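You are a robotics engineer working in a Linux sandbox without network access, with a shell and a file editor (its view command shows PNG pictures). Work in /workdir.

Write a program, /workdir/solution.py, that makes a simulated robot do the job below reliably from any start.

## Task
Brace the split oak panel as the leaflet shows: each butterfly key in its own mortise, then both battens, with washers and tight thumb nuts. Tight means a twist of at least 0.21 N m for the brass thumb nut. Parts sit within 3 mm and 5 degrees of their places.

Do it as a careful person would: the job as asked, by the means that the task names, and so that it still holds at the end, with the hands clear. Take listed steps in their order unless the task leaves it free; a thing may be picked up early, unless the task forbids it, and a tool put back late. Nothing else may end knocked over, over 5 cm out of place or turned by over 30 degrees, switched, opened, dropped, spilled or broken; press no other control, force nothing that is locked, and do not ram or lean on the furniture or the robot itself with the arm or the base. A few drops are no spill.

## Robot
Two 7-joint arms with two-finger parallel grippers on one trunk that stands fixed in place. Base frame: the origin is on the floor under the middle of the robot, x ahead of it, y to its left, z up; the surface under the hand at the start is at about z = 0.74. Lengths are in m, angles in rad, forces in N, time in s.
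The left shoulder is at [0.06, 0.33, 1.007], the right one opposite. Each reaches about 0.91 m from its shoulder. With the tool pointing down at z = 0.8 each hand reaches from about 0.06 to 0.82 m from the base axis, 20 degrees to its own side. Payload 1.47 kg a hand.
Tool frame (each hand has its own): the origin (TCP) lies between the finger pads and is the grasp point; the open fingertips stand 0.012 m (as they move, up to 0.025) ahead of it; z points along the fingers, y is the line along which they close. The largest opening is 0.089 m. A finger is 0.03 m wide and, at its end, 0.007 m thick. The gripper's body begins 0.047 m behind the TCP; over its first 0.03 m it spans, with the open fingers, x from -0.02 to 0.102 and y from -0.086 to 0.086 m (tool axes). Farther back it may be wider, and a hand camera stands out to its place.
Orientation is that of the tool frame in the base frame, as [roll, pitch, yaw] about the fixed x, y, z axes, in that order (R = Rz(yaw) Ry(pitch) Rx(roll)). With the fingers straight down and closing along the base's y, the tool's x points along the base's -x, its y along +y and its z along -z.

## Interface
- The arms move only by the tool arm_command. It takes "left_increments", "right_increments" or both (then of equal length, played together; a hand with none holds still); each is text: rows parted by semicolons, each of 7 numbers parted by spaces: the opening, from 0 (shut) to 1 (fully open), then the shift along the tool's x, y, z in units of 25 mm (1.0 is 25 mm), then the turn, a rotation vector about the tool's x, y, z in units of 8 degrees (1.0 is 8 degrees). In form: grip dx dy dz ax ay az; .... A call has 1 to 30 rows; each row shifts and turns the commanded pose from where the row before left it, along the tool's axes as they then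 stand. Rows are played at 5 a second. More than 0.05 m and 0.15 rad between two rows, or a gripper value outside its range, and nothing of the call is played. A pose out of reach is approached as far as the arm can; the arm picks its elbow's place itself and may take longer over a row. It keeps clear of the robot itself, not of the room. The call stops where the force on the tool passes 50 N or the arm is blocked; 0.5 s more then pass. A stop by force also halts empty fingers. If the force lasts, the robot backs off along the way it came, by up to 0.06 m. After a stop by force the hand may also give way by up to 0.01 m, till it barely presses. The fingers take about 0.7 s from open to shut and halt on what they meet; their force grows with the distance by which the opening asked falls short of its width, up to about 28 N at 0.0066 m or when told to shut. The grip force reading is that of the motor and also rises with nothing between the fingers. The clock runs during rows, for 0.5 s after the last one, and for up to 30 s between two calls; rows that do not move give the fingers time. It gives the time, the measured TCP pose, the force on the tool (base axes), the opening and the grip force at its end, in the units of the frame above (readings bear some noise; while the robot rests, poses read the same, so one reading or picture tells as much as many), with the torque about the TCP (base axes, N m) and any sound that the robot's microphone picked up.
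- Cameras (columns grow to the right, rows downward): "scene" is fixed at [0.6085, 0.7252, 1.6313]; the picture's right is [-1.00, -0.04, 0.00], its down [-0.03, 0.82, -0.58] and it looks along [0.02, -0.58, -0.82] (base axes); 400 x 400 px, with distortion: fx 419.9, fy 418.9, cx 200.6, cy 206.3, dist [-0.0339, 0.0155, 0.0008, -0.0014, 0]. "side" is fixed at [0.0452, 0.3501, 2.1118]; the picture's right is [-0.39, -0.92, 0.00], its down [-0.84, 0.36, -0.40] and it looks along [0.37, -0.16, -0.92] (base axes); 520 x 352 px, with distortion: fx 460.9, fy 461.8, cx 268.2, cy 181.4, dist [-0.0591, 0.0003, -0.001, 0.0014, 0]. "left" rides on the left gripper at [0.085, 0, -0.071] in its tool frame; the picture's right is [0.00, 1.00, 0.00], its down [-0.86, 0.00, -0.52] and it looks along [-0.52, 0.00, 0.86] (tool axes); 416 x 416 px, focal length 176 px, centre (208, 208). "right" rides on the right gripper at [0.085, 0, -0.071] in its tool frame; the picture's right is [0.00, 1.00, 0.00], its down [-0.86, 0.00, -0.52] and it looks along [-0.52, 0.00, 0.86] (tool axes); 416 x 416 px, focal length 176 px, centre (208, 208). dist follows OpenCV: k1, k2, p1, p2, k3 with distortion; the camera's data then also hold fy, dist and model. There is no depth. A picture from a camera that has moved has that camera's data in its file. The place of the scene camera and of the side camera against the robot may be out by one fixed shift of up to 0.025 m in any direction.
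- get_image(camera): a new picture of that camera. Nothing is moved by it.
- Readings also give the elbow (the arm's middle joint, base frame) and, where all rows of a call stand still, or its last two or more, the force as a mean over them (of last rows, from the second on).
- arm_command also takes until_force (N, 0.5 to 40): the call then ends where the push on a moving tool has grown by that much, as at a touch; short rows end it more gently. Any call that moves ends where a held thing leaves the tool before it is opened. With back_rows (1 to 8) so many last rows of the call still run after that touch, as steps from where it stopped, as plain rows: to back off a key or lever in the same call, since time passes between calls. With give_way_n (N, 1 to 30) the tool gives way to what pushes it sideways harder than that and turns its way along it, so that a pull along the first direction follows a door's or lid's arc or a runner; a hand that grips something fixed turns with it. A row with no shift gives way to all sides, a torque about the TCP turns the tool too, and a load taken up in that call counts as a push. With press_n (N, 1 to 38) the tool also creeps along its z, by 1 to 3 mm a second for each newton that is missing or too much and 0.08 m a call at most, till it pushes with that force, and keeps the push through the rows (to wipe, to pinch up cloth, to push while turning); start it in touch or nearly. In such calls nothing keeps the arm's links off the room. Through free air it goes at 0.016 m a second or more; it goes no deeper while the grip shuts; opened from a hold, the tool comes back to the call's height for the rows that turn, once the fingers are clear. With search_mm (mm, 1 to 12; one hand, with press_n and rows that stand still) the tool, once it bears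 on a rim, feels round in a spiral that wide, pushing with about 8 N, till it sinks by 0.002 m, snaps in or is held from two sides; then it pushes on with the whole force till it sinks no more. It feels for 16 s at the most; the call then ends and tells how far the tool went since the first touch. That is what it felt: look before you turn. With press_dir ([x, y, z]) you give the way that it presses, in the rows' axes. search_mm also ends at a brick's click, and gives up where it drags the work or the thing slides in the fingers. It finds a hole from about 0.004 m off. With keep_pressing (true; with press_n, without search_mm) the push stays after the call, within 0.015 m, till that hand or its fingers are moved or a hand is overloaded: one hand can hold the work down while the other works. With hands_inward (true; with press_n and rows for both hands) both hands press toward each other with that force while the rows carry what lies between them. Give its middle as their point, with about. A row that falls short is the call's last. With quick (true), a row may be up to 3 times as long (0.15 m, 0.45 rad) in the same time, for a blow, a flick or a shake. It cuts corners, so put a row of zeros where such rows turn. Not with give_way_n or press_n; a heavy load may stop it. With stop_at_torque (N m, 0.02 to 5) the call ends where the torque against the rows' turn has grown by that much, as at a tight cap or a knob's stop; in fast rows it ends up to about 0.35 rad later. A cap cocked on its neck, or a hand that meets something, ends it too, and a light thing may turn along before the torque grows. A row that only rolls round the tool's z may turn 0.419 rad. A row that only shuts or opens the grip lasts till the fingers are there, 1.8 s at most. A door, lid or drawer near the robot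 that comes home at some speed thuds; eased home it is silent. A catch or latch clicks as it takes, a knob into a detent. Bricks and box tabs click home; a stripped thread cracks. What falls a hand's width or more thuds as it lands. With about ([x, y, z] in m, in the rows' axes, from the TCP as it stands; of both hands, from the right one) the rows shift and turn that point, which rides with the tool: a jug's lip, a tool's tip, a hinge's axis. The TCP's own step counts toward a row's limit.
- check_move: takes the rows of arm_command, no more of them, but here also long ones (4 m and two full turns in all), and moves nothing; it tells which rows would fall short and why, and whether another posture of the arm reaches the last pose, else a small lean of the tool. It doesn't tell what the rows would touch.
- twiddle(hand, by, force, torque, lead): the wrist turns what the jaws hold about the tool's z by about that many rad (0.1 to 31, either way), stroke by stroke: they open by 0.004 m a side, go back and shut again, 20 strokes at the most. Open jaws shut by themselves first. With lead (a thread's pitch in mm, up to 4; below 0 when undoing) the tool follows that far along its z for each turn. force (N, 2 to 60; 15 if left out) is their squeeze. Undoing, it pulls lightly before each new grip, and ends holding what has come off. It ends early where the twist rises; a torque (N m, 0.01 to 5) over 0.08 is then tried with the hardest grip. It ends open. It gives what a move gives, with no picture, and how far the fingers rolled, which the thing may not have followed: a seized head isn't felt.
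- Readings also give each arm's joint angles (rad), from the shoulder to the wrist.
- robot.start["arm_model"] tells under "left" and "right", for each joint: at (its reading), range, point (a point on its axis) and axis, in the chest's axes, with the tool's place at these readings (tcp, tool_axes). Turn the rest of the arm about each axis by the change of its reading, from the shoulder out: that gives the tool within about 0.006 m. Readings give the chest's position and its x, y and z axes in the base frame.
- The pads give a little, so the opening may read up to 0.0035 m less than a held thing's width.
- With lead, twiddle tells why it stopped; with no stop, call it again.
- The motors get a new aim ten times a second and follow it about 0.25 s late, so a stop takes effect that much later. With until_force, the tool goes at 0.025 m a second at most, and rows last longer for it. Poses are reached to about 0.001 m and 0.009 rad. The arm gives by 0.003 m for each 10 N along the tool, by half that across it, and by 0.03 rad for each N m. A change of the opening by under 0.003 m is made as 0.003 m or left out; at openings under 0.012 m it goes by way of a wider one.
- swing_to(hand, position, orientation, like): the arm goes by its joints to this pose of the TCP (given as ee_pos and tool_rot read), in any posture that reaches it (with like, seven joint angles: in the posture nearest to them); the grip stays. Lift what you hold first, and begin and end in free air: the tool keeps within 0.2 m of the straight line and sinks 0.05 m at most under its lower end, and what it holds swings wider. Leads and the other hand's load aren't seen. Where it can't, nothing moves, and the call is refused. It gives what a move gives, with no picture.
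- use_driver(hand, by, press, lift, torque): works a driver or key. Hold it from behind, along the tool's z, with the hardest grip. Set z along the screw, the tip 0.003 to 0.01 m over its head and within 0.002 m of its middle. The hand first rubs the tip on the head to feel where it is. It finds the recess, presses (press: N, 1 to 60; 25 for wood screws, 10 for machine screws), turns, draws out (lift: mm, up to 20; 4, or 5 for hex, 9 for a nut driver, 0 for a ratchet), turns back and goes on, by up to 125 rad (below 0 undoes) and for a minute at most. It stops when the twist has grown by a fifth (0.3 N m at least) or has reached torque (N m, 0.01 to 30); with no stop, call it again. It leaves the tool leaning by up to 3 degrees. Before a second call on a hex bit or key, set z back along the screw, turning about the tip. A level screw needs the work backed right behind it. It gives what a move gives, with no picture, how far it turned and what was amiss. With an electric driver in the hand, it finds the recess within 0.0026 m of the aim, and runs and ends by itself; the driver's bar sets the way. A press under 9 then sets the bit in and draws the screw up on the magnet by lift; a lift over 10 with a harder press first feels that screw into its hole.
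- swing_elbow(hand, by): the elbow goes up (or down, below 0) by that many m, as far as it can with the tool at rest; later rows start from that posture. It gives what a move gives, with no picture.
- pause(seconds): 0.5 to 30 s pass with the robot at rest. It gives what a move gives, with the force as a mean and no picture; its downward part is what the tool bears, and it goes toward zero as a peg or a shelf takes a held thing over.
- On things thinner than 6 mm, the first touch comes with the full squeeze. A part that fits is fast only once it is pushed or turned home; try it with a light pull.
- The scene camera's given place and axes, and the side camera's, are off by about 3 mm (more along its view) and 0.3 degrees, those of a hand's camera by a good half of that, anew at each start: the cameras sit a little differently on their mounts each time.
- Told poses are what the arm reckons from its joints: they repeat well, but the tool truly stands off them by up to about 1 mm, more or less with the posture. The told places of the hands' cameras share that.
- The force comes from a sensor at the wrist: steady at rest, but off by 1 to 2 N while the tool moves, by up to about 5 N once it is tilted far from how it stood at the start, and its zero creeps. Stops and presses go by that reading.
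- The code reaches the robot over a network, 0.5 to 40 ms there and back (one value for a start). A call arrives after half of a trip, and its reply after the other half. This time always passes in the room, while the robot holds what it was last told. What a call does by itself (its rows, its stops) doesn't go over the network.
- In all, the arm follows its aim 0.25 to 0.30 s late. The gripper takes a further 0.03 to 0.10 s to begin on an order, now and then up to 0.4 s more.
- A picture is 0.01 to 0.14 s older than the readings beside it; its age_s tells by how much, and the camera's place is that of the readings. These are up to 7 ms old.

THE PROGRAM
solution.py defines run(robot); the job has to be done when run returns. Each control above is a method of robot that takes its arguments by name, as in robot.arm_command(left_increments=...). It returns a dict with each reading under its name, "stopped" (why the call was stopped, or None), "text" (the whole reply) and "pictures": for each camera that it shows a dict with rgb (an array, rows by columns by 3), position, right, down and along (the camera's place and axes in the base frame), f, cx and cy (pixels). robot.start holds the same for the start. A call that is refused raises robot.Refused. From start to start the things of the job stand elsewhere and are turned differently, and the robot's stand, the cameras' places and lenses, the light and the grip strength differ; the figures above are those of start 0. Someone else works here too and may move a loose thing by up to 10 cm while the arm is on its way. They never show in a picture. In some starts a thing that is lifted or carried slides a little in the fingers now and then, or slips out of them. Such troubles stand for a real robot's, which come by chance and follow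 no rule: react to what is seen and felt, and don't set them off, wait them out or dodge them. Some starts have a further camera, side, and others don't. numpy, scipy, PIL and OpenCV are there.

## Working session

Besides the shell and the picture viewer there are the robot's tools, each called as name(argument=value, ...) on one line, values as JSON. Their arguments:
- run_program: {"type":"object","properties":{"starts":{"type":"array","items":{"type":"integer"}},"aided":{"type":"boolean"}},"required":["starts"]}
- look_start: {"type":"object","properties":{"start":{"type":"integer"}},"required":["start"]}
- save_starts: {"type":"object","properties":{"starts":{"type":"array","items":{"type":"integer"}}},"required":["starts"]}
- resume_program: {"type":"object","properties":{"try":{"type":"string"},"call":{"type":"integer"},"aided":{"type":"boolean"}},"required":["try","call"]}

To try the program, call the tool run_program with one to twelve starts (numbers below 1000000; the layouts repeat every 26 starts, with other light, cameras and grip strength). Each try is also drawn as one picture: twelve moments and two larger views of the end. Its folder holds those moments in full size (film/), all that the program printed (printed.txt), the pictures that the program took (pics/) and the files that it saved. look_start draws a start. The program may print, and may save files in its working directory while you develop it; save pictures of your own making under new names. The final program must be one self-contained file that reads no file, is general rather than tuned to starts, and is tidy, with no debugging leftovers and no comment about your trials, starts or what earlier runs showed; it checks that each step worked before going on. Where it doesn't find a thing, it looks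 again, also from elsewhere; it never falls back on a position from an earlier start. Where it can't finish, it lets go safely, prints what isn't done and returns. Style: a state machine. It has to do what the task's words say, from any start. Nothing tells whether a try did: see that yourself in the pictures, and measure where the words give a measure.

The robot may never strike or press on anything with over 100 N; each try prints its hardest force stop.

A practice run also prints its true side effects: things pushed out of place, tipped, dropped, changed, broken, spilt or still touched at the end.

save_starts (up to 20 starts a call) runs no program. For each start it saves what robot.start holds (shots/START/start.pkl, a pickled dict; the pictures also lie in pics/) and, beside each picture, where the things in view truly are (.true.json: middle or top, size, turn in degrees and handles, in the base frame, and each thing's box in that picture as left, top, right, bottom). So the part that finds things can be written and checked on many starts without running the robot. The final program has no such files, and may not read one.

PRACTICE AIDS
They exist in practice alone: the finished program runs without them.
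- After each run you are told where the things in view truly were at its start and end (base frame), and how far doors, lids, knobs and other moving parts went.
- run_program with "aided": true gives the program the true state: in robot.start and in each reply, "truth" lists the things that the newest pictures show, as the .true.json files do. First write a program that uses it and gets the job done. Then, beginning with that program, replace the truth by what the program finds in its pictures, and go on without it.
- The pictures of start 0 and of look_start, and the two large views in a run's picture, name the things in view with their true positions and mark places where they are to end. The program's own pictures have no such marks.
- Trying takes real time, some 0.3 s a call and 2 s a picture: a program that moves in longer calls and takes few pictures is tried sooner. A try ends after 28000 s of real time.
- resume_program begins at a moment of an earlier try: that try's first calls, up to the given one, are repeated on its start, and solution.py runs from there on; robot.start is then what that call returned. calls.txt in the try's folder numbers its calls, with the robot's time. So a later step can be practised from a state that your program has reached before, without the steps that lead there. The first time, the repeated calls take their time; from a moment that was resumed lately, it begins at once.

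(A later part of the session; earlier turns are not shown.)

run_program(starts=[116,117,118,119,120,121,122,123,124,125,126,127])

```text
start 116: the program ran to its end; ended at 1164 s after 728 calls; force stops 0; side effects: none; picture: runs/027_start116/film.png
truly, at the start (base frame, m): small butterfly key middle [0.836, -0.075, 0.751], turned 117.0 degrees; large butterfly key middle [0.39, 0.412, 0.751], turned -4.0 degrees; medium butterfly key middle [0.472, 0.481, 0.751], turned -172.0 degrees; extra large butterfly key middle [0.35, 0.0, 0.751], turned -164.0 degrees; pale batten middle [0.568, 0.392, 0.749], turned -84.0 degrees; pale batten middle [0.555, -0.069, 0.749], turned 101.0 degrees; thick white washer middle [0.848, 0.441, 0.744], turned -47.0 degrees; thick white washer middle [0.655, 0.537, 0.744], turned 88.0 degrees; thick white washer middle [0.647, -0.132, 0.744], turned -47.0 degrees; thick white washer middle [0.412, -0.043, 0.744], turned -101.0 degrees; brass thumb nut middle [0.655, 0.47, 0.748], turned 28.0 degrees; brass thumb nut middle [0.723, 0.266, 0.748], turned -6.0 degrees; brass thumb nut middle [0.707, 0.053, 0.748], turned 27.0 degrees; brass thumb nut middle [0.724, -0.1, 0.748], turned -121.0 degrees; split oak panel middle [0.564, 0.175, 0.776], turned -90.0 degrees; gilt capital middle [0.444, -0.238, 0.748], turned -90.0 degrees
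truly, at the end (base frame, m): small butterfly key middle [0.565, 0.313, 0.772], turned 90.0 degrees; large butterfly key middle [0.565, 0.203, 0.772], turned -90.0 degrees; medium butterfly key middle [0.565, 0.145, 0.772], turned 90.0 degrees; extra large butterfly key middle [0.565, 0.038, 0.772], turned -90.0 degrees; pale batten middle [0.566, 0.261, 0.779], turned -90.0 degrees; pale batten middle [0.566, 0.091, 0.779], turned 90.0 degrees; thick white washer middle [0.633, 0.091, 0.792], turned -92.0 degrees; thick white washer middle [0.498, 0.261, 0.792], turned 58.0 degrees; thick white washer middle [0.497, 0.091, 0.792], turned -18.0 degrees; thick white washer middle [0.633, 0.261, 0.792], turned -56.0 degrees; brass thumb nut middle [0.497, 0.091, 0.804], turned 8.0 degrees; brass thumb nut middle [0.497, 0.261, 0.804], turned 83.0 degrees; brass thumb nut middle [0.633, 0.091, 0.804], turned 110.0 degrees; brass thumb nut middle [0.633, 0.261, 0.804], turned -96.0 degrees; gilt gable middle [0.349, -0.5, 0.767], turned -90.0 degrees; gilt cornice middle [0.419, -0.56, 0.748], turned -90.0 degrees

start 117: the program ran to its end; ended at 1140 s after 727 calls; force stops 0; side effects: none; picture: runs/027_start117/film.png
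truly, at the start (base frame, m): small butterfly key middle [0.721, -0.052, 0.751], turned -117.0 degrees; large butterfly key middle [0.707, 0.505, 0.751], turned 36.0 degrees; medium butterfly key middle [0.622, 0.496, 0.751], turned -44.0 degrees; extra large butterfly key middle [0.47, -0.104, 0.751], turned 48.0 degrees; pale batten middle [0.45, 0.472, 0.749], turned -94.0 degrees; pale batten middle [0.584, 0.006, 0.749], turned -99.0 degrees; thick white washer middle [0.729, 0.126, 0.744], turned -94.0 degrees; thick white washer middle [0.848, 0.54, 0.744], turned -170.0 degrees; thick white washer middle [0.735, 0.257, 0.744], turned 124.0 degrees; thick white washer middle [0.334, 0.056, 0.744], turned -162.0 degrees; brass thumb nut middle [0.723, 0.358, 0.748], turned -121.0 degrees; brass thumb nut middle [0.788, 0.484, 0.748], turned 72.0 degrees; brass thumb nut middle [0.695, 0.196, 0.748], turned 177.0 degrees; brass thumb nut middle [0.568, -0.08, 0.748], turned 48.0 degrees; split oak panel middle [0.564, 0.225, 0.776], turned -90.0 degrees; gilt capital middle [0.444, -0.188, 0.748], turned -90.0 degrees
truly, at the end (base frame, m): small butterfly key middle [0.564, 0.363, 0.772], turned 90.0 degrees; large butterfly key middle [0.564, 0.253, 0.772], turned -90.0 degrees; medium butterfly key middle [0.564, 0.195, 0.772], turned -90.0 degrees; extra large butterfly key middle [0.564, 0.088, 0.772], turned 90.0 degrees; pale batten middle [0.564, 0.31, 0.779], turned -90.0 degrees; pale batten middle [0.565, 0.139, 0.779], turned -90.0 degrees; thick white washer middle [0.496, 0.311, 0.792], turned -5.0 degrees; thick white washer middle [0.497, 0.139, 0.792], turned 84.0 degrees; thick white washer middle [0.633, 0.14, 0.792], turned -94.0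 degrees; thick white washer middle [0.633, 0.31, 0.792], turned -117.0 degrees; brass thumb nut middle [0.496, 0.14, 0.804], turned -80.0 degrees; brass thumb nut middle [0.632, 0.31, 0.804], turned -173.0 degrees; brass thumb nut middle [0.496, 0.31, 0.804], turned 173.0 degrees; brass thumb nut middle [0.632, 0.14, 0.804], turned 16.0 degrees; gilt gable middle [0.349, -0.45, 0.767], turned -90.0 degrees; gilt cornice middle [0.419, -0.51, 0.748], turned -90.0 degrees
279 fit: the batten slipped from the left hand

start 118: the program ran to its end; ended at 1198 s after 780 calls; force stops 0; side effects: none; picture: runs/027_start118/film.png
truly, at the start (base frame, m): small butterfly key middle [0.758, -0.258, 0.751], turned 123.0 degrees; large butterfly key middle [0.427, 0.319, 0.751], turned -95.0 degrees; medium butterfly key middle [0.595, 0.357, 0.751], turned -88.0 degrees; extra large butterfly key middle [0.372, -0.164, 0.751], turned -62.0 degrees; pale batten middle [0.391, 0.099, 0.749], turned -18.0 degrees; pale batten middle [0.603, -0.198, 0.749], turned -86.0 degrees; thick white washer middle [0.804, 0.312, 0.744], turned -167.0 degrees; thick white washer middle [0.752, 0.354, 0.744], turned -114.0 degrees; thick white washer middle [0.733, -0.013, 0.744], turned -43.0 degrees; thick white washer middle [0.714, 0.105, 0.744], turned -159.0 degrees; brass thumb nut middle [0.651, 0.275, 0.748], turned 24.0 degrees; brass thumb nut middle [0.727, 0.209, 0.748], turned -20.0 degrees; brass thumb nut middle [0.73, -0.119, 0.748], turned -174.0 degrees; brass thumb nut middle [0.641, -0.258, 0.748], turned 117.0 degrees; gilt capital middle [0.444, -0.388, 0.748], turned -90.0 degrees; gilt capital middle [0.384, -0.388, 0.748],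 turned -90.0 degrees
truly, at the end (base frame, m): small butterfly key middle [0.565, 0.164, 0.772], turned -90.0 degrees; large butterfly key middle [0.564, 0.053, 0.772], turned 89.0 degrees; medium butterfly key middle [0.564, -0.005, 0.772], turned 90.0 degrees; extra large butterfly key middle [0.563, -0.113, 0.772], turned -90.0 degrees; pale batten middle [0.564, -0.059, 0.779], turned -90.0 degrees; pale batten middle [0.565, 0.11, 0.779], turned -90.0 degrees; thick white washer middle [0.632, -0.06, 0.792], turned 163.0 degrees; thick white washer middle [0.496, -0.06, 0.792], turned -159.0 degrees; thick white washer middle [0.633, 0.11, 0.792], turned -75.0 degrees; thick white washer middle [0.497, 0.111, 0.792], turned -100.0 degrees; brass thumb nut middle [0.632, 0.11, 0.804], turned 17.0 degrees; brass thumb nut middle [0.495, -0.059, 0.804], turned -48.0 degrees; brass thumb nut middle [0.631, -0.06, 0.804], turned 98.0 degrees; brass thumb nut middle [0.496, 0.111, 0.804], turned 143.0 degrees; red column middle [0.414, -0.51, 0.79], turned -90.0 degrees; blue column middle [0.469, -0.51, 0.79], turned -90.0 degrees
219 pick: the fingers closed to 0 mm, which is not the medium key
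333 fit: the batten slipped from the right hand

start 119: the program ran to its end; ended at 1679 s after 1010 calls; force stops 0; side effects: none; picture: runs/027_start119/film.png
truly, at the start (base frame, m): small butterfly key middle [0.315, -0.014, 0.751], turned 103.0 degrees; large butterfly key middle [0.525, 0.465, 0.751], turned 67.0 degrees; medium butterfly key middle [0.699, 0.349, 0.751], turned 138.0 degrees; extra large butterfly key middle [0.339, -0.088, 0.751], turned 147.0 degrees; pale batten middle [0.496, 0.369, 0.749], turned -91.0 degrees; pale batten middle [0.614, -0.101, 0.749], turned -95.0 degrees; thick white washer middle [0.711, 0.208, 0.744], turned -125.0 degrees; thick white washer middle [0.657, 0.432, 0.744], turned 168.0 degrees; thick white washer middle [0.41, -0.076, 0.744], turned -118.0 degrees; thick white washer middle [0.823, -0.161, 0.744], turned 127.0 degrees; brass thumb nut middle [0.735, 0.266, 0.748], turned 147.0 degrees; brass thumb nut middle [0.827, 0.411, 0.748], turned -79.0 degrees; brass thumb nut middle [0.727, 0.059, 0.748], turned -57.0 degrees; brass thumb nut middle [0.657, -0.154, 0.748], turned -172.0 degrees; split oak panel middle [0.564, 0.125, 0.776], turned -90.0 degrees; gilt capital middle [0.384, -0.288, 0.748], turned -90.0 degrees
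truly, at the end (base frame, m): small butterfly key middle [0.565, 0.263, 0.772], turned 90.0 degrees; large butterfly key middle [0.565, 0.153, 0.772], turned -90.0 degrees; medium butterfly key middle [0.565, 0.095, 0.772], turned -90.0 degrees; extra large butterfly key middle [0.565, -0.013, 0.772], turned 90.0 degrees; pale batten middle [0.566, 0.039, 0.779], turned -90.0 degrees; pale batten middle [0.565, 0.21, 0.779], turned -90.0 degrees; thick white washer middle [0.633, 0.21, 0.792], turned -49.0 degrees; thick white washer middle [0.498, 0.21, 0.792], turned 138.0 degrees; thick white washer middle [0.497, 0.041, 0.792], turned -102.0 degrees; thick white washer middle [0.634, 0.04, 0.792], turned 95.0 degrees; brass thumb nut middle [0.497, 0.21, 0.804], turned 50.0 degrees; brass thumb nut middle [0.633, 0.21, 0.804], turned -158.0 degrees; brass thumb nut middle [0.497, 0.04, 0.804], turned 24.0 degrees; brass thumb nut middle [0.633, 0.04, 0.804], turned 161.0 degrees; gilt gable middle [0.349, -0.55, 0.767], turned -90.0 degrees; red column middle [0.414, -0.41, 0.79], turned -90.0 degrees
189 fit: the medium key slipped from the left hand
319 fit: the batten slipped from the right hand
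417 fit: the second batten stops 2 mm short
422 fit: the batten has shifted in the fingers
524 fit: the second batten stops 28 mm short
529 fit: the batten has shifted in the fingers
582 fit: the second batten stops 2 mm short
594 fit: the second batten stops 2 mm short
863 pick: the thumb nut slipped from the left hand
910 fit: the thumb nut slipped from the left hand
994 thread: the thumb nut on the near stud of the first batten is not between the fingers

start 120: the program ran to its end; ended at 1100 s after 694 calls; force stops 0; side effects: none; picture: runs/027_start120/film.png
truly, at the start (base frame, m): small butterfly key middle [0.716, -0.059, 0.751], turned -149.0 degrees; large butterfly key middle [0.547, 0.388, 0.751], turned 123.0 degrees; medium butterfly key middle [0.659, 0.414, 0.751], turned 147.0 degrees; extra large butterfly key middle [0.554, -0.212, 0.751], turned 1.0 degrees; pale batten middle [0.386, 0.394, 0.749], turned 101.0 degrees; pale batten middle [0.512, -0.131, 0.749], turned 98.0 degrees; thick white washer middle [0.719, 0.183, 0.744], turned 19.0 degrees; thick white washer middle [0.748, 0.444, 0.744], turned -40.0 degrees; thick white washer middle [0.727, 0.128, 0.744], turned -37.0 degrees; thick white washer middle [0.832, -0.156, 0.744], turned -124.0 degrees; brass thumb nut middle [0.631, 0.346, 0.748], turned 178.0 degrees; brass thumb nut middle [0.812, 0.409, 0.748], turned -177.0 degrees; brass thumb nut middle [0.656, -0.134, 0.748], turned -101.0 degrees; brass thumb nut middle [0.645, -0.197, 0.748], turned -105.0 degrees; split oak panel middle [0.564, 0.125, 0.776], turned -90.0 degrees; gilt capital middle [0.444, -0.288, 0.748], turned -90.0 degrees
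truly, at the end (base frame, m): small butterfly key middle [0.564, 0.263, 0.772], turned -91.0 degrees; large butterfly key middle [0.564, 0.153, 0.772], turned 90.0 degrees; medium butterfly key middle [0.564, 0.095, 0.772], turned 90.0 degrees; extra large butterfly key middle [0.564, -0.013, 0.772], turned 90.0 degrees; pale batten middle [0.564, 0.209, 0.779], turned 90.0 degrees; pale batten middle [0.565, 0.041, 0.779], turned 90.0 degrees; thick white washer middle [0.497, 0.21, 0.792], turned 78.0 degrees; thick white washer middle [0.496, 0.04, 0.792], turned -86.0 degrees; thick white washer middle [0.632, 0.04, 0.792], turned 7.0 degrees; thick white washer middle [0.632, 0.21, 0.792], turned -139.0 degrees; brass thumb nut middle [0.496, 0.04, 0.804], turned -169.0 degrees; brass thumb nut middle [0.632, 0.21, 0.804], turned 116.0 degrees; brass thumb nut middle [0.632, 0.04, 0.804], turned -91.0 degrees; brass thumb nut middle [0.496, 0.21, 0.804], turned -146.0 degrees; gilt gable middle [0.349, -0.55, 0.767], turned -90.0 degrees; red column middle [0.414, -0.41, 0.79], turned -90.0 degrees

start 121: the program ran to its end; ended at 1198 s after 749 calls; force stops 0; side effects: none; picture: runs/027_start121/film.png
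truly, at the start (base frame, m): small butterfly key middle [0.806, -0.201, 0.751], turned -39.0 degrees; large butterfly key middle [0.421, 0.333, 0.751], turned 100.0 degrees; medium butterfly key middle [0.327, 0.324, 0.751], turned 30.0 degrees; extra large butterfly key middle [0.708, -0.206, 0.751], turned 5.0 degrees; pale batten middle [0.571, 0.351, 0.749], turned -102.0 degrees; pale batten middle [0.62, -0.116, 0.749], turned 88.0 degrees; thick white washer middle [0.721, 0.155, 0.744], turned 173.0 degrees; thick white washer middle [0.423, 0.225, 0.744], turned -51.0 degrees; thick white washer middle [0.493, -0.147, 0.744], turned 86.0 degrees; thick white washer middle [0.707, -0.008, 0.744], turned -112.0 degrees; brass thumb nut middle [0.806, 0.399, 0.748], turned -27.0 degrees; brass thumb nut middle [0.655, 0.471, 0.748], turned -28.0 degrees; brass thumb nut middle [0.72, 0.085, 0.748], turned 136.0 degrees; brass thumb nut middle [0.637, -0.199, 0.748], turned -34.0 degrees; split oak panel middle [0.564, 0.125, 0.776], turned -90.0 degrees; gilt capital middle [0.444, -0.288, 0.748], turned -90.0 degrees
truly, at the end (base frame, m): small butterfly key middle [0.563, 0.264, 0.772], turned 90.0 degrees; large butterfly key middle [0.563, 0.154, 0.772], turned 90.0 degrees; medium butterfly key middle [0.563, 0.096, 0.772], turned -90.0 degrees; extra large butterfly key middle [0.563, -0.012, 0.772], turned 90.0 degrees; pale batten middle [0.564, 0.21, 0.779], turned -90.0 degrees; pale batten middle [0.564, 0.041, 0.779], turned 90.0 degrees; thick white washer middle [0.495, 0.21, 0.792], turned -114.0 degrees; thick white washer middle [0.632, 0.041, 0.792], turned -15.0 degrees; thick white washer middle [0.495, 0.041, 0.792], turned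 99.0 degrees; thick white washer middle [0.632, 0.211, 0.792], turned 34.0 degrees; brass thumb nut middle [0.631, 0.211, 0.804], turned -150.0 degrees; brass thumb nut middle [0.495, 0.041, 0.804], turned -123.0 degrees; brass thumb nut middle [0.631, 0.041, 0.804], turned 156.0 degrees; brass thumb nut middle [0.495, 0.211, 0.804], turned -99.0 degrees; gilt gable middle [0.349, -0.55, 0.767], turned -90.0 degrees; red column middle [0.414, -0.41, 0.79], turned -90.0 degrees
205 pick: the small key does not lie as it did

start 122: the program ran to its end; ended at 1048 s after 681 calls; force stops 0; side effects: none; picture: runs/027_start122/film.png
truly, at the start (base frame, m): small butterfly key middle [0.31, 0.002, 0.751], turned -151.0 degrees; large butterfly key middle [0.481, 0.472, 0.751], turned -62.0 degrees; medium butterfly key middle [0.647, 0.456, 0.751], turned -28.0 degrees; extra large butterfly key middle [0.516, -0.215, 0.751], turned 160.0 degrees; pale batten middle [0.56, 0.359, 0.749], turned -97.0 degrees; pale batten middle [0.54, -0.114, 0.749], turned -92.0 degrees; thick white washer middle [0.727, 0.259, 0.744], turned 169.0 degrees; thick white washer middle [0.411, 0.208, 0.744], turned -168.0 degrees; thick white washer middle [0.364, 0.017, 0.744], turned 155.0 degrees; thick white washer middle [0.715, -0.19, 0.744], turned 171.0 degrees; brass thumb nut middle [0.311, 0.371, 0.748], turned -148.0 degrees; brass thumb nut middle [0.702, 0.377, 0.748], turned 88.0 degrees; brass thumb nut middle [0.598, -0.165, 0.748], turned 23.0 degrees; brass thumb nut middle [0.724, -0.126, 0.748], turned 128.0 degrees; split oak panel middle [0.564, 0.125, 0.776], turned -90.0 degrees; gilt capital middle [0.384, -0.288, 0.748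], turned -90.0 degrees
truly, at the end (base frame, m): small butterfly key middle [0.564, 0.264, 0.772], turned 90.0 degrees; large butterfly key middle [0.564, 0.154, 0.772], turned -90.0 degrees; medium butterfly key middle [0.564, 0.096, 0.772], turned -90.0 degrees; extra large butterfly key middle [0.564, -0.011, 0.772], turned -90.0 degrees; pale batten middle [0.565, 0.211, 0.779], turned -90.0 degrees; pale batten middle [0.563, 0.041, 0.779], turned -91.0 degrees; thick white washer middle [0.632, 0.211, 0.792], turned -118.0 degrees; thick white washer middle [0.632, 0.041, 0.792], turned 176.0 degrees; thick white washer middle [0.496, 0.211, 0.792], turned -176.0 degrees; thick white washer middle [0.496, 0.042, 0.792], turned -145.0 degrees; brass thumb nut middle [0.632, 0.041, 0.804], turned -169.0 degrees; brass thumb nut middle [0.632, 0.211, 0.804], turned 67.0 degrees; brass thumb nut middle [0.496, 0.041, 0.804], turned 47.0 degrees; brass thumb nut middle [0.496, 0.211, 0.804], turned -179.0 degrees; gilt gable middle [0.349, -0.55, 0.767], turned -90.0 degrees; red column middle [0.414, -0.41, 0.79], turned -90.0 degrees

start 123: the program ran to its end; ended at 1325 s after 818 calls; force stops 0; side effects: none; picture: runs/027_start123/film.png
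truly, at the start (base frame, m): small butterfly key middle [0.767, -0.148, 0.751], turned -50.0 degrees; large butterfly key middle [0.436, 0.456, 0.751], turned 31.0 degrees; medium butterfly key middle [0.462, 0.373, 0.751], turned 39.0 degrees; extra large butterfly key middle [0.336, -0.104, 0.751], turned -170.0 degrees; pale batten middle [0.655, 0.389, 0.749], turned -92.0 degrees; pale batten middle [0.682, -0.208, 0.749], turned 85.0 degrees; thick white washer middle [0.728, 0.078, 0.744], turned -51.0 degrees; thick white washer middle [0.795, 0.393, 0.744], turned 82.0 degrees; thick white washer middle [0.721, 0.292, 0.744], turned -72.0 degrees; thick white washer middle [0.716, 0.187, 0.744], turned -14.0 degrees; brass thumb nut middle [0.871, 0.473, 0.748], turned 112.0 degrees; brass thumb nut middle [0.557, 0.443, 0.748], turned 141.0 degrees; brass thumb nut middle [0.688, -0.108, 0.748], turned 72.0 degrees; brass thumb nut middle [0.735, -0.087, 0.748], turned -88.0 degrees; split oak panel middle [0.564, 0.125, 0.776], turned -90.0 degrees; gilt capital middle [0.384, -0.288, 0.748], turned -90.0 degrees
truly, at the end (base frame, m): small butterfly key middle [0.564, 0.262, 0.772], turned 90.0 degrees; large butterfly key middle [0.564, 0.153, 0.772], turned -90.0 degrees; medium butterfly key middle [0.564, 0.094, 0.772], turned -90.0 degrees; extra large butterfly key middle [0.564, -0.013, 0.772], turned -90.0 degrees; pale batten middle [0.563, 0.21, 0.779], turned -89.0 degrees; pale batten middle [0.564, 0.04, 0.779], turned 90.0 degrees; thick white washer middle [0.632, 0.21, 0.792], turned 6.0 degrees; thick white washer middle [0.496, 0.039, 0.792], turned -99.0 degrees; thick white washer middle [0.495, 0.209, 0.792], turned 1.0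 degrees; thick white washer middle [0.631, 0.04, 0.792], turned 47.0 degrees; brass thumb nut middle [0.631, 0.21, 0.804], turned -112.0 degrees; brass thumb nut middle [0.496, 0.039, 0.804], turned 107.0 degrees; brass thumb nut middle [0.632, 0.04, 0.804], turned 100.0 degrees; brass thumb nut middle [0.495, 0.209, 0.804], turned 25.0 degrees; gilt gable middle [0.349, -0.55, 0.767], turned -90.0 degrees; red column middle [0.414, -0.41, 0.79], turned -90.0 degrees
278 fit: the batten slipped from the left hand
325 fit: the second batten stops 2 mm short
1083 set_down: the thumb nut slipped from the left hand

start 124: the program ran to its end; ended at 1078 s after 678 calls; force stops 0; side effects: none; picture: runs/027_start124/film.png
truly, at the start (base frame, m): small butterfly key middle [0.388, 0.001, 0.751], turned -25.0 degrees; large butterfly key middle [0.406, 0.212, 0.751], turned 26.0 degrees; medium butterfly key middle [0.696, 0.472, 0.751], turned -45.0 degrees; extra large butterfly key middle [0.375, 0.119, 0.751], turned 36.0 degrees; pale batten middle [0.567, 0.353, 0.749], turned -89.0 degrees; pale batten middle [0.536, -0.108, 0.749], turned -88.0 degrees; thick white washer middle [0.724, 0.277, 0.744], turned 171.0 degrees; thick white washer middle [0.718, 0.342, 0.744], turned 13.0 degrees; thick white washer middle [0.707, -0.098, 0.744], turned -31.0 degrees; thick white washer middle [0.741, -0.018, 0.744], turned 95.0 degrees; brass thumb nut middle [0.637, 0.442, 0.748], turned -78.0 degrees; brass thumb nut middle [0.771, 0.466, 0.748], turned -119.0 degrees; brass thumb nut middle [0.638, -0.155, 0.748], turned 175.0 degrees; brass thumb nut middle [0.438, -0.168, 0.748], turned 67.0 degrees; split oak panel middle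 [0.564, 0.125, 0.776], turned -90.0 degrees; gilt capital middle [0.384, -0.288, 0.748], turned -90.0 degrees
truly, at the end (base frame, m): small butterfly key middle [0.564, 0.264, 0.772], turned -90.0 degrees; large butterfly key middle [0.564, 0.153, 0.772], turned -90.0 degrees; medium butterfly key middle [0.564, 0.096, 0.772], turned -90.0 degrees; extra large butterfly key middle [0.564, -0.012, 0.772], turned 90.0 degrees; pale batten middle [0.565, 0.211, 0.779], turned -90.0 degrees; pale batten middle [0.564, 0.041, 0.779], turned -91.0 degrees; thick white washer middle [0.632, 0.04, 0.792], turned -132.0 degrees; thick white washer middle [0.496, 0.21, 0.792], turned -79.0 degrees; thick white washer middle [0.495, 0.041, 0.792], turned 44.0 degrees; thick white washer middle [0.632, 0.21, 0.792], turned 81.0 degrees; brass thumb nut middle [0.496, 0.211, 0.804], turned -106.0 degrees; brass thumb nut middle [0.632, 0.211, 0.804], turned -139.0 degrees; brass thumb nut middle [0.632, 0.041, 0.804], turned 168.0 degrees; brass thumb nut middle [0.496, 0.041, 0.804], turned 120.0 degrees; gilt gable middle [0.349, -0.55, 0.767], turned -90.0 degrees; red column middle [0.414, -0.41, 0.79], turned -90.0 degrees

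start 125: the program ran to its end; ended at 1172 s after 740 calls; force stops 0; side effects: none; picture: runs/027_start125/film.png
truly, at the start (base frame, m): small butterfly key middle [0.705, 0.087, 0.751], turned -32.0 degrees; large butterfly key middle [0.44, 0.424, 0.751], turned 120.0 degrees; medium butterfly key middle [0.523, 0.471, 0.751], turned -88.0 degrees; extra large butterfly key middle [0.858, -0.151, 0.751], turned 139.0 degrees; pale batten middle [0.546, 0.347, 0.749], turned -85.0 degrees; pale batten middle [0.577, -0.116, 0.749], turned 86.0 degrees; thick white washer middle [0.72, 0.207, 0.744], turned 177.0 degrees; thick white washer middle [0.696, 0.28, 0.744], turned -166.0 degrees; thick white washer middle [0.703, 0.013, 0.744], turned 162.0 degrees; thick white washer middle [0.79, -0.121, 0.744], turned 4.0 degrees; brass thumb nut middle [0.62, 0.43, 0.748], turned -46.0 degrees; brass thumb nut middle [0.739, 0.394, 0.748], turned 75.0 degrees; brass thumb nut middle [0.714, -0.056, 0.748], turned 11.0 degrees; brass thumb nut middle [0.649, -0.202, 0.748], turned 107.0 degrees; gilt capital middle [0.444, -0.288, 0.748], turned -90.0 degrees; gilt capital middle [0.384, -0.288, 0.748], turned -90.0 degrees
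truly, at the end (base frame, m): small butterfly key middle [0.564, 0.264, 0.772], turned -90.0 degrees; large butterfly key middle [0.564, 0.154, 0.772], turned 90.0 degrees; medium butterfly key middle [0.564, 0.096, 0.772], turned 90.0 degrees; extra large butterfly key middle [0.564, -0.012, 0.772], turned 90.0 degrees; pale batten middle [0.565, 0.21, 0.779], turned -90.0 degrees; pale batten middle [0.564, 0.042, 0.779], turned 90.0 degrees; thick white washer middle [0.497, 0.211, 0.792], turned -109.0 degrees; thick white washer middle [0.632, 0.04, 0.792], turned 73.0 degrees; thick white washer middle [0.496, 0.041, 0.792], turned -63.0 degrees; thick white washer middle [0.632, 0.21, 0.792], turned -119.0 degrees; brass thumb nut middle [0.496, 0.211, 0.804], turned -52.0 degrees; brass thumb nut middle [0.632, 0.211, 0.804], turned -49.0 degrees; brass thumb nut middle [0.632, 0.041, 0.804], turned 126.0 degrees; brass thumb nut middle [0.496, 0.041, 0.804], turned 58.0 degrees; gilt gable middle [0.349, -0.55, 0.767], turned -90.0 degrees; red column middle [0.414, -0.41, 0.79], turned -90.0 degrees

start 126: the program ran to its end; ended at 1110 s after 700 calls; force stops 0; side effects: none; picture: runs/027_start126/film.png
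truly, at the start (base frame, m): small butterfly key middle [0.697, -0.169, 0.751], turned 45.0 degrees; large butterfly key middle [0.585, 0.339, 0.751], turned -57.0 degrees; medium butterfly key middle [0.461, 0.365, 0.751], turned 171.0 degrees; extra large butterfly key middle [0.489, -0.143, 0.751], turned -102.0 degrees; pale batten middle [0.339, 0.334, 0.749], turned -1.0 degrees; pale batten middle [0.792, -0.218, 0.749], turned 179.0 degrees; thick white washer middle [0.389, 0.248, 0.744], turned -132.0 degrees; thick white washer middle [0.715, 0.164, 0.744], turned 178.0 degrees; thick white washer middle [0.415, 0.041, 0.744], turned -155.0 degrees; thick white washer middle [0.711, 0.103, 0.744], turned 9.0 degrees; brass thumb nut middle [0.705, 0.441, 0.748], turned 27.0 degrees; brass thumb nut middle [0.668, 0.365, 0.748], turned -70.0 degrees; brass thumb nut middle [0.714, -0.105, 0.748], turned 161.0 degrees; brass thumb nut middle [0.598, -0.122, 0.748], turned 133.0 degrees; gilt capital middle [0.504, -0.288, 0.748], turned -90.0 degrees; gilt capital middle [0.444, -0.288, 0.748], turned -90.0 degrees
truly, at the end (base frame, m): small butterfly key middle [0.564, 0.263, 0.772], turned 90.0 degrees; large butterfly key middle [0.564, 0.152, 0.772], turned -90.0 degrees; medium butterfly key middle [0.564, 0.094, 0.772], turned 90.0 degrees; extra large butterfly key middle [0.564, -0.013, 0.772], turned -90.0 degrees; pale batten middle [0.564, 0.21, 0.779], turned -90.0 degrees; pale batten middle [0.565, 0.041, 0.779], turned -90.0 degrees; thick white washer middle [0.497, 0.04, 0.792], turned -148.0 degrees; thick white washer middle [0.497, 0.21, 0.792], turned -107.0 degrees; thick white washer middle [0.632, 0.04, 0.792], turned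 -155.0 degrees; thick white washer middle [0.633, 0.21, 0.792], turned 85.0 degrees; brass thumb nut middle [0.496, 0.04, 0.804], turned -65.0 degrees; brass thumb nut middle [0.632, 0.21, 0.804], turned -109.0 degrees; brass thumb nut middle [0.496, 0.21, 0.804], turned -116.0 degrees; brass thumb nut middle [0.632, 0.04, 0.804], turned -143.0 degrees; gilt gable middle [0.349, -0.55, 0.767], turned -90.0 degrees; red column middle [0.414, -0.41, 0.79], turned -90.0 degrees
636 pick: the thumb nut does not lie as it did

start 127: the program ran to its end; ended at 1125 s after 711 calls; force stops 0; side effects: none; picture: runs/027_start127/film.png
truly, at the start (base frame, m): small butterfly key middle [0.601, -0.144, 0.751], turned -166.0 degrees; large butterfly key middle [0.328, 0.381, 0.751], turned 59.0 degrees; medium butterfly key middle [0.588, 0.451, 0.751], turned 65.0 degrees; extra large butterfly key middle [0.377, -0.071, 0.751], turned 113.0 degrees; pale batten middle [0.622, 0.355, 0.749], turned -83.0 degrees; pale batten middle [0.538, -0.085, 0.749], turned -89.0 degrees; thick white washer middle [0.729, 0.064, 0.744], turned -102.0 degrees; thick white washer middle [0.721, 0.125, 0.744], turned 115.0 degrees; thick white washer middle [0.424, 0.101, 0.744], turned -19.0 degrees; thick white washer middle [0.718, 0.211, 0.744], turned 31.0 degrees; brass thumb nut middle [0.777, 0.406, 0.748], turned -100.0 degrees; brass thumb nut middle [0.81, 0.486, 0.748], turned -40.0 degrees; brass thumb nut middle [0.735, -0.17, 0.748], turned -92.0 degrees; brass thumb nut middle [0.73, -0.057, 0.748], turned 122.0 degrees; gilt capital middle [0.444, -0.288, 0.748], turned -90.0 degrees; gilt capital middle [0.384, -0.288, 0.748], turned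 -90.0 degrees
truly, at the end (base frame, m): small butterfly key middle [0.564, 0.264, 0.772], turned 90.0 degrees; large butterfly key middle [0.564, 0.154, 0.772], turned -90.0 degrees; medium butterfly key middle [0.564, 0.096, 0.772], turned -90.0 degrees; extra large butterfly key middle [0.564, -0.012, 0.772], turned 90.0 degrees; pale batten middle [0.565, 0.211, 0.779], turned -90.0 degrees; pale batten middle [0.565, 0.042, 0.779], turned -90.0 degrees; thick white washer middle [0.497, 0.04, 0.792], turned -57.0 degrees; thick white washer middle [0.632, 0.211, 0.792], turned 179.0 degrees; thick white washer middle [0.497, 0.211, 0.792], turned -32.0 degrees; thick white washer middle [0.633, 0.041, 0.792], turned 75.0 degrees; brass thumb nut middle [0.632, 0.211, 0.804], turned -130.0 degrees; brass thumb nut middle [0.496, 0.211, 0.804], turned -135.0 degrees; brass thumb nut middle [0.496, 0.041, 0.804], turned -41.0 degrees; brass thumb nut middle [0.632, 0.041, 0.804], turned 73.0 degrees; gilt gable middle [0.349, -0.55, 0.767], turned -90.0 degrees; red column middle [0.414, -0.41, 0.79], turned -90.0 degrees
171 pick: the fingers closed to 0 mm, which is not the large key
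```

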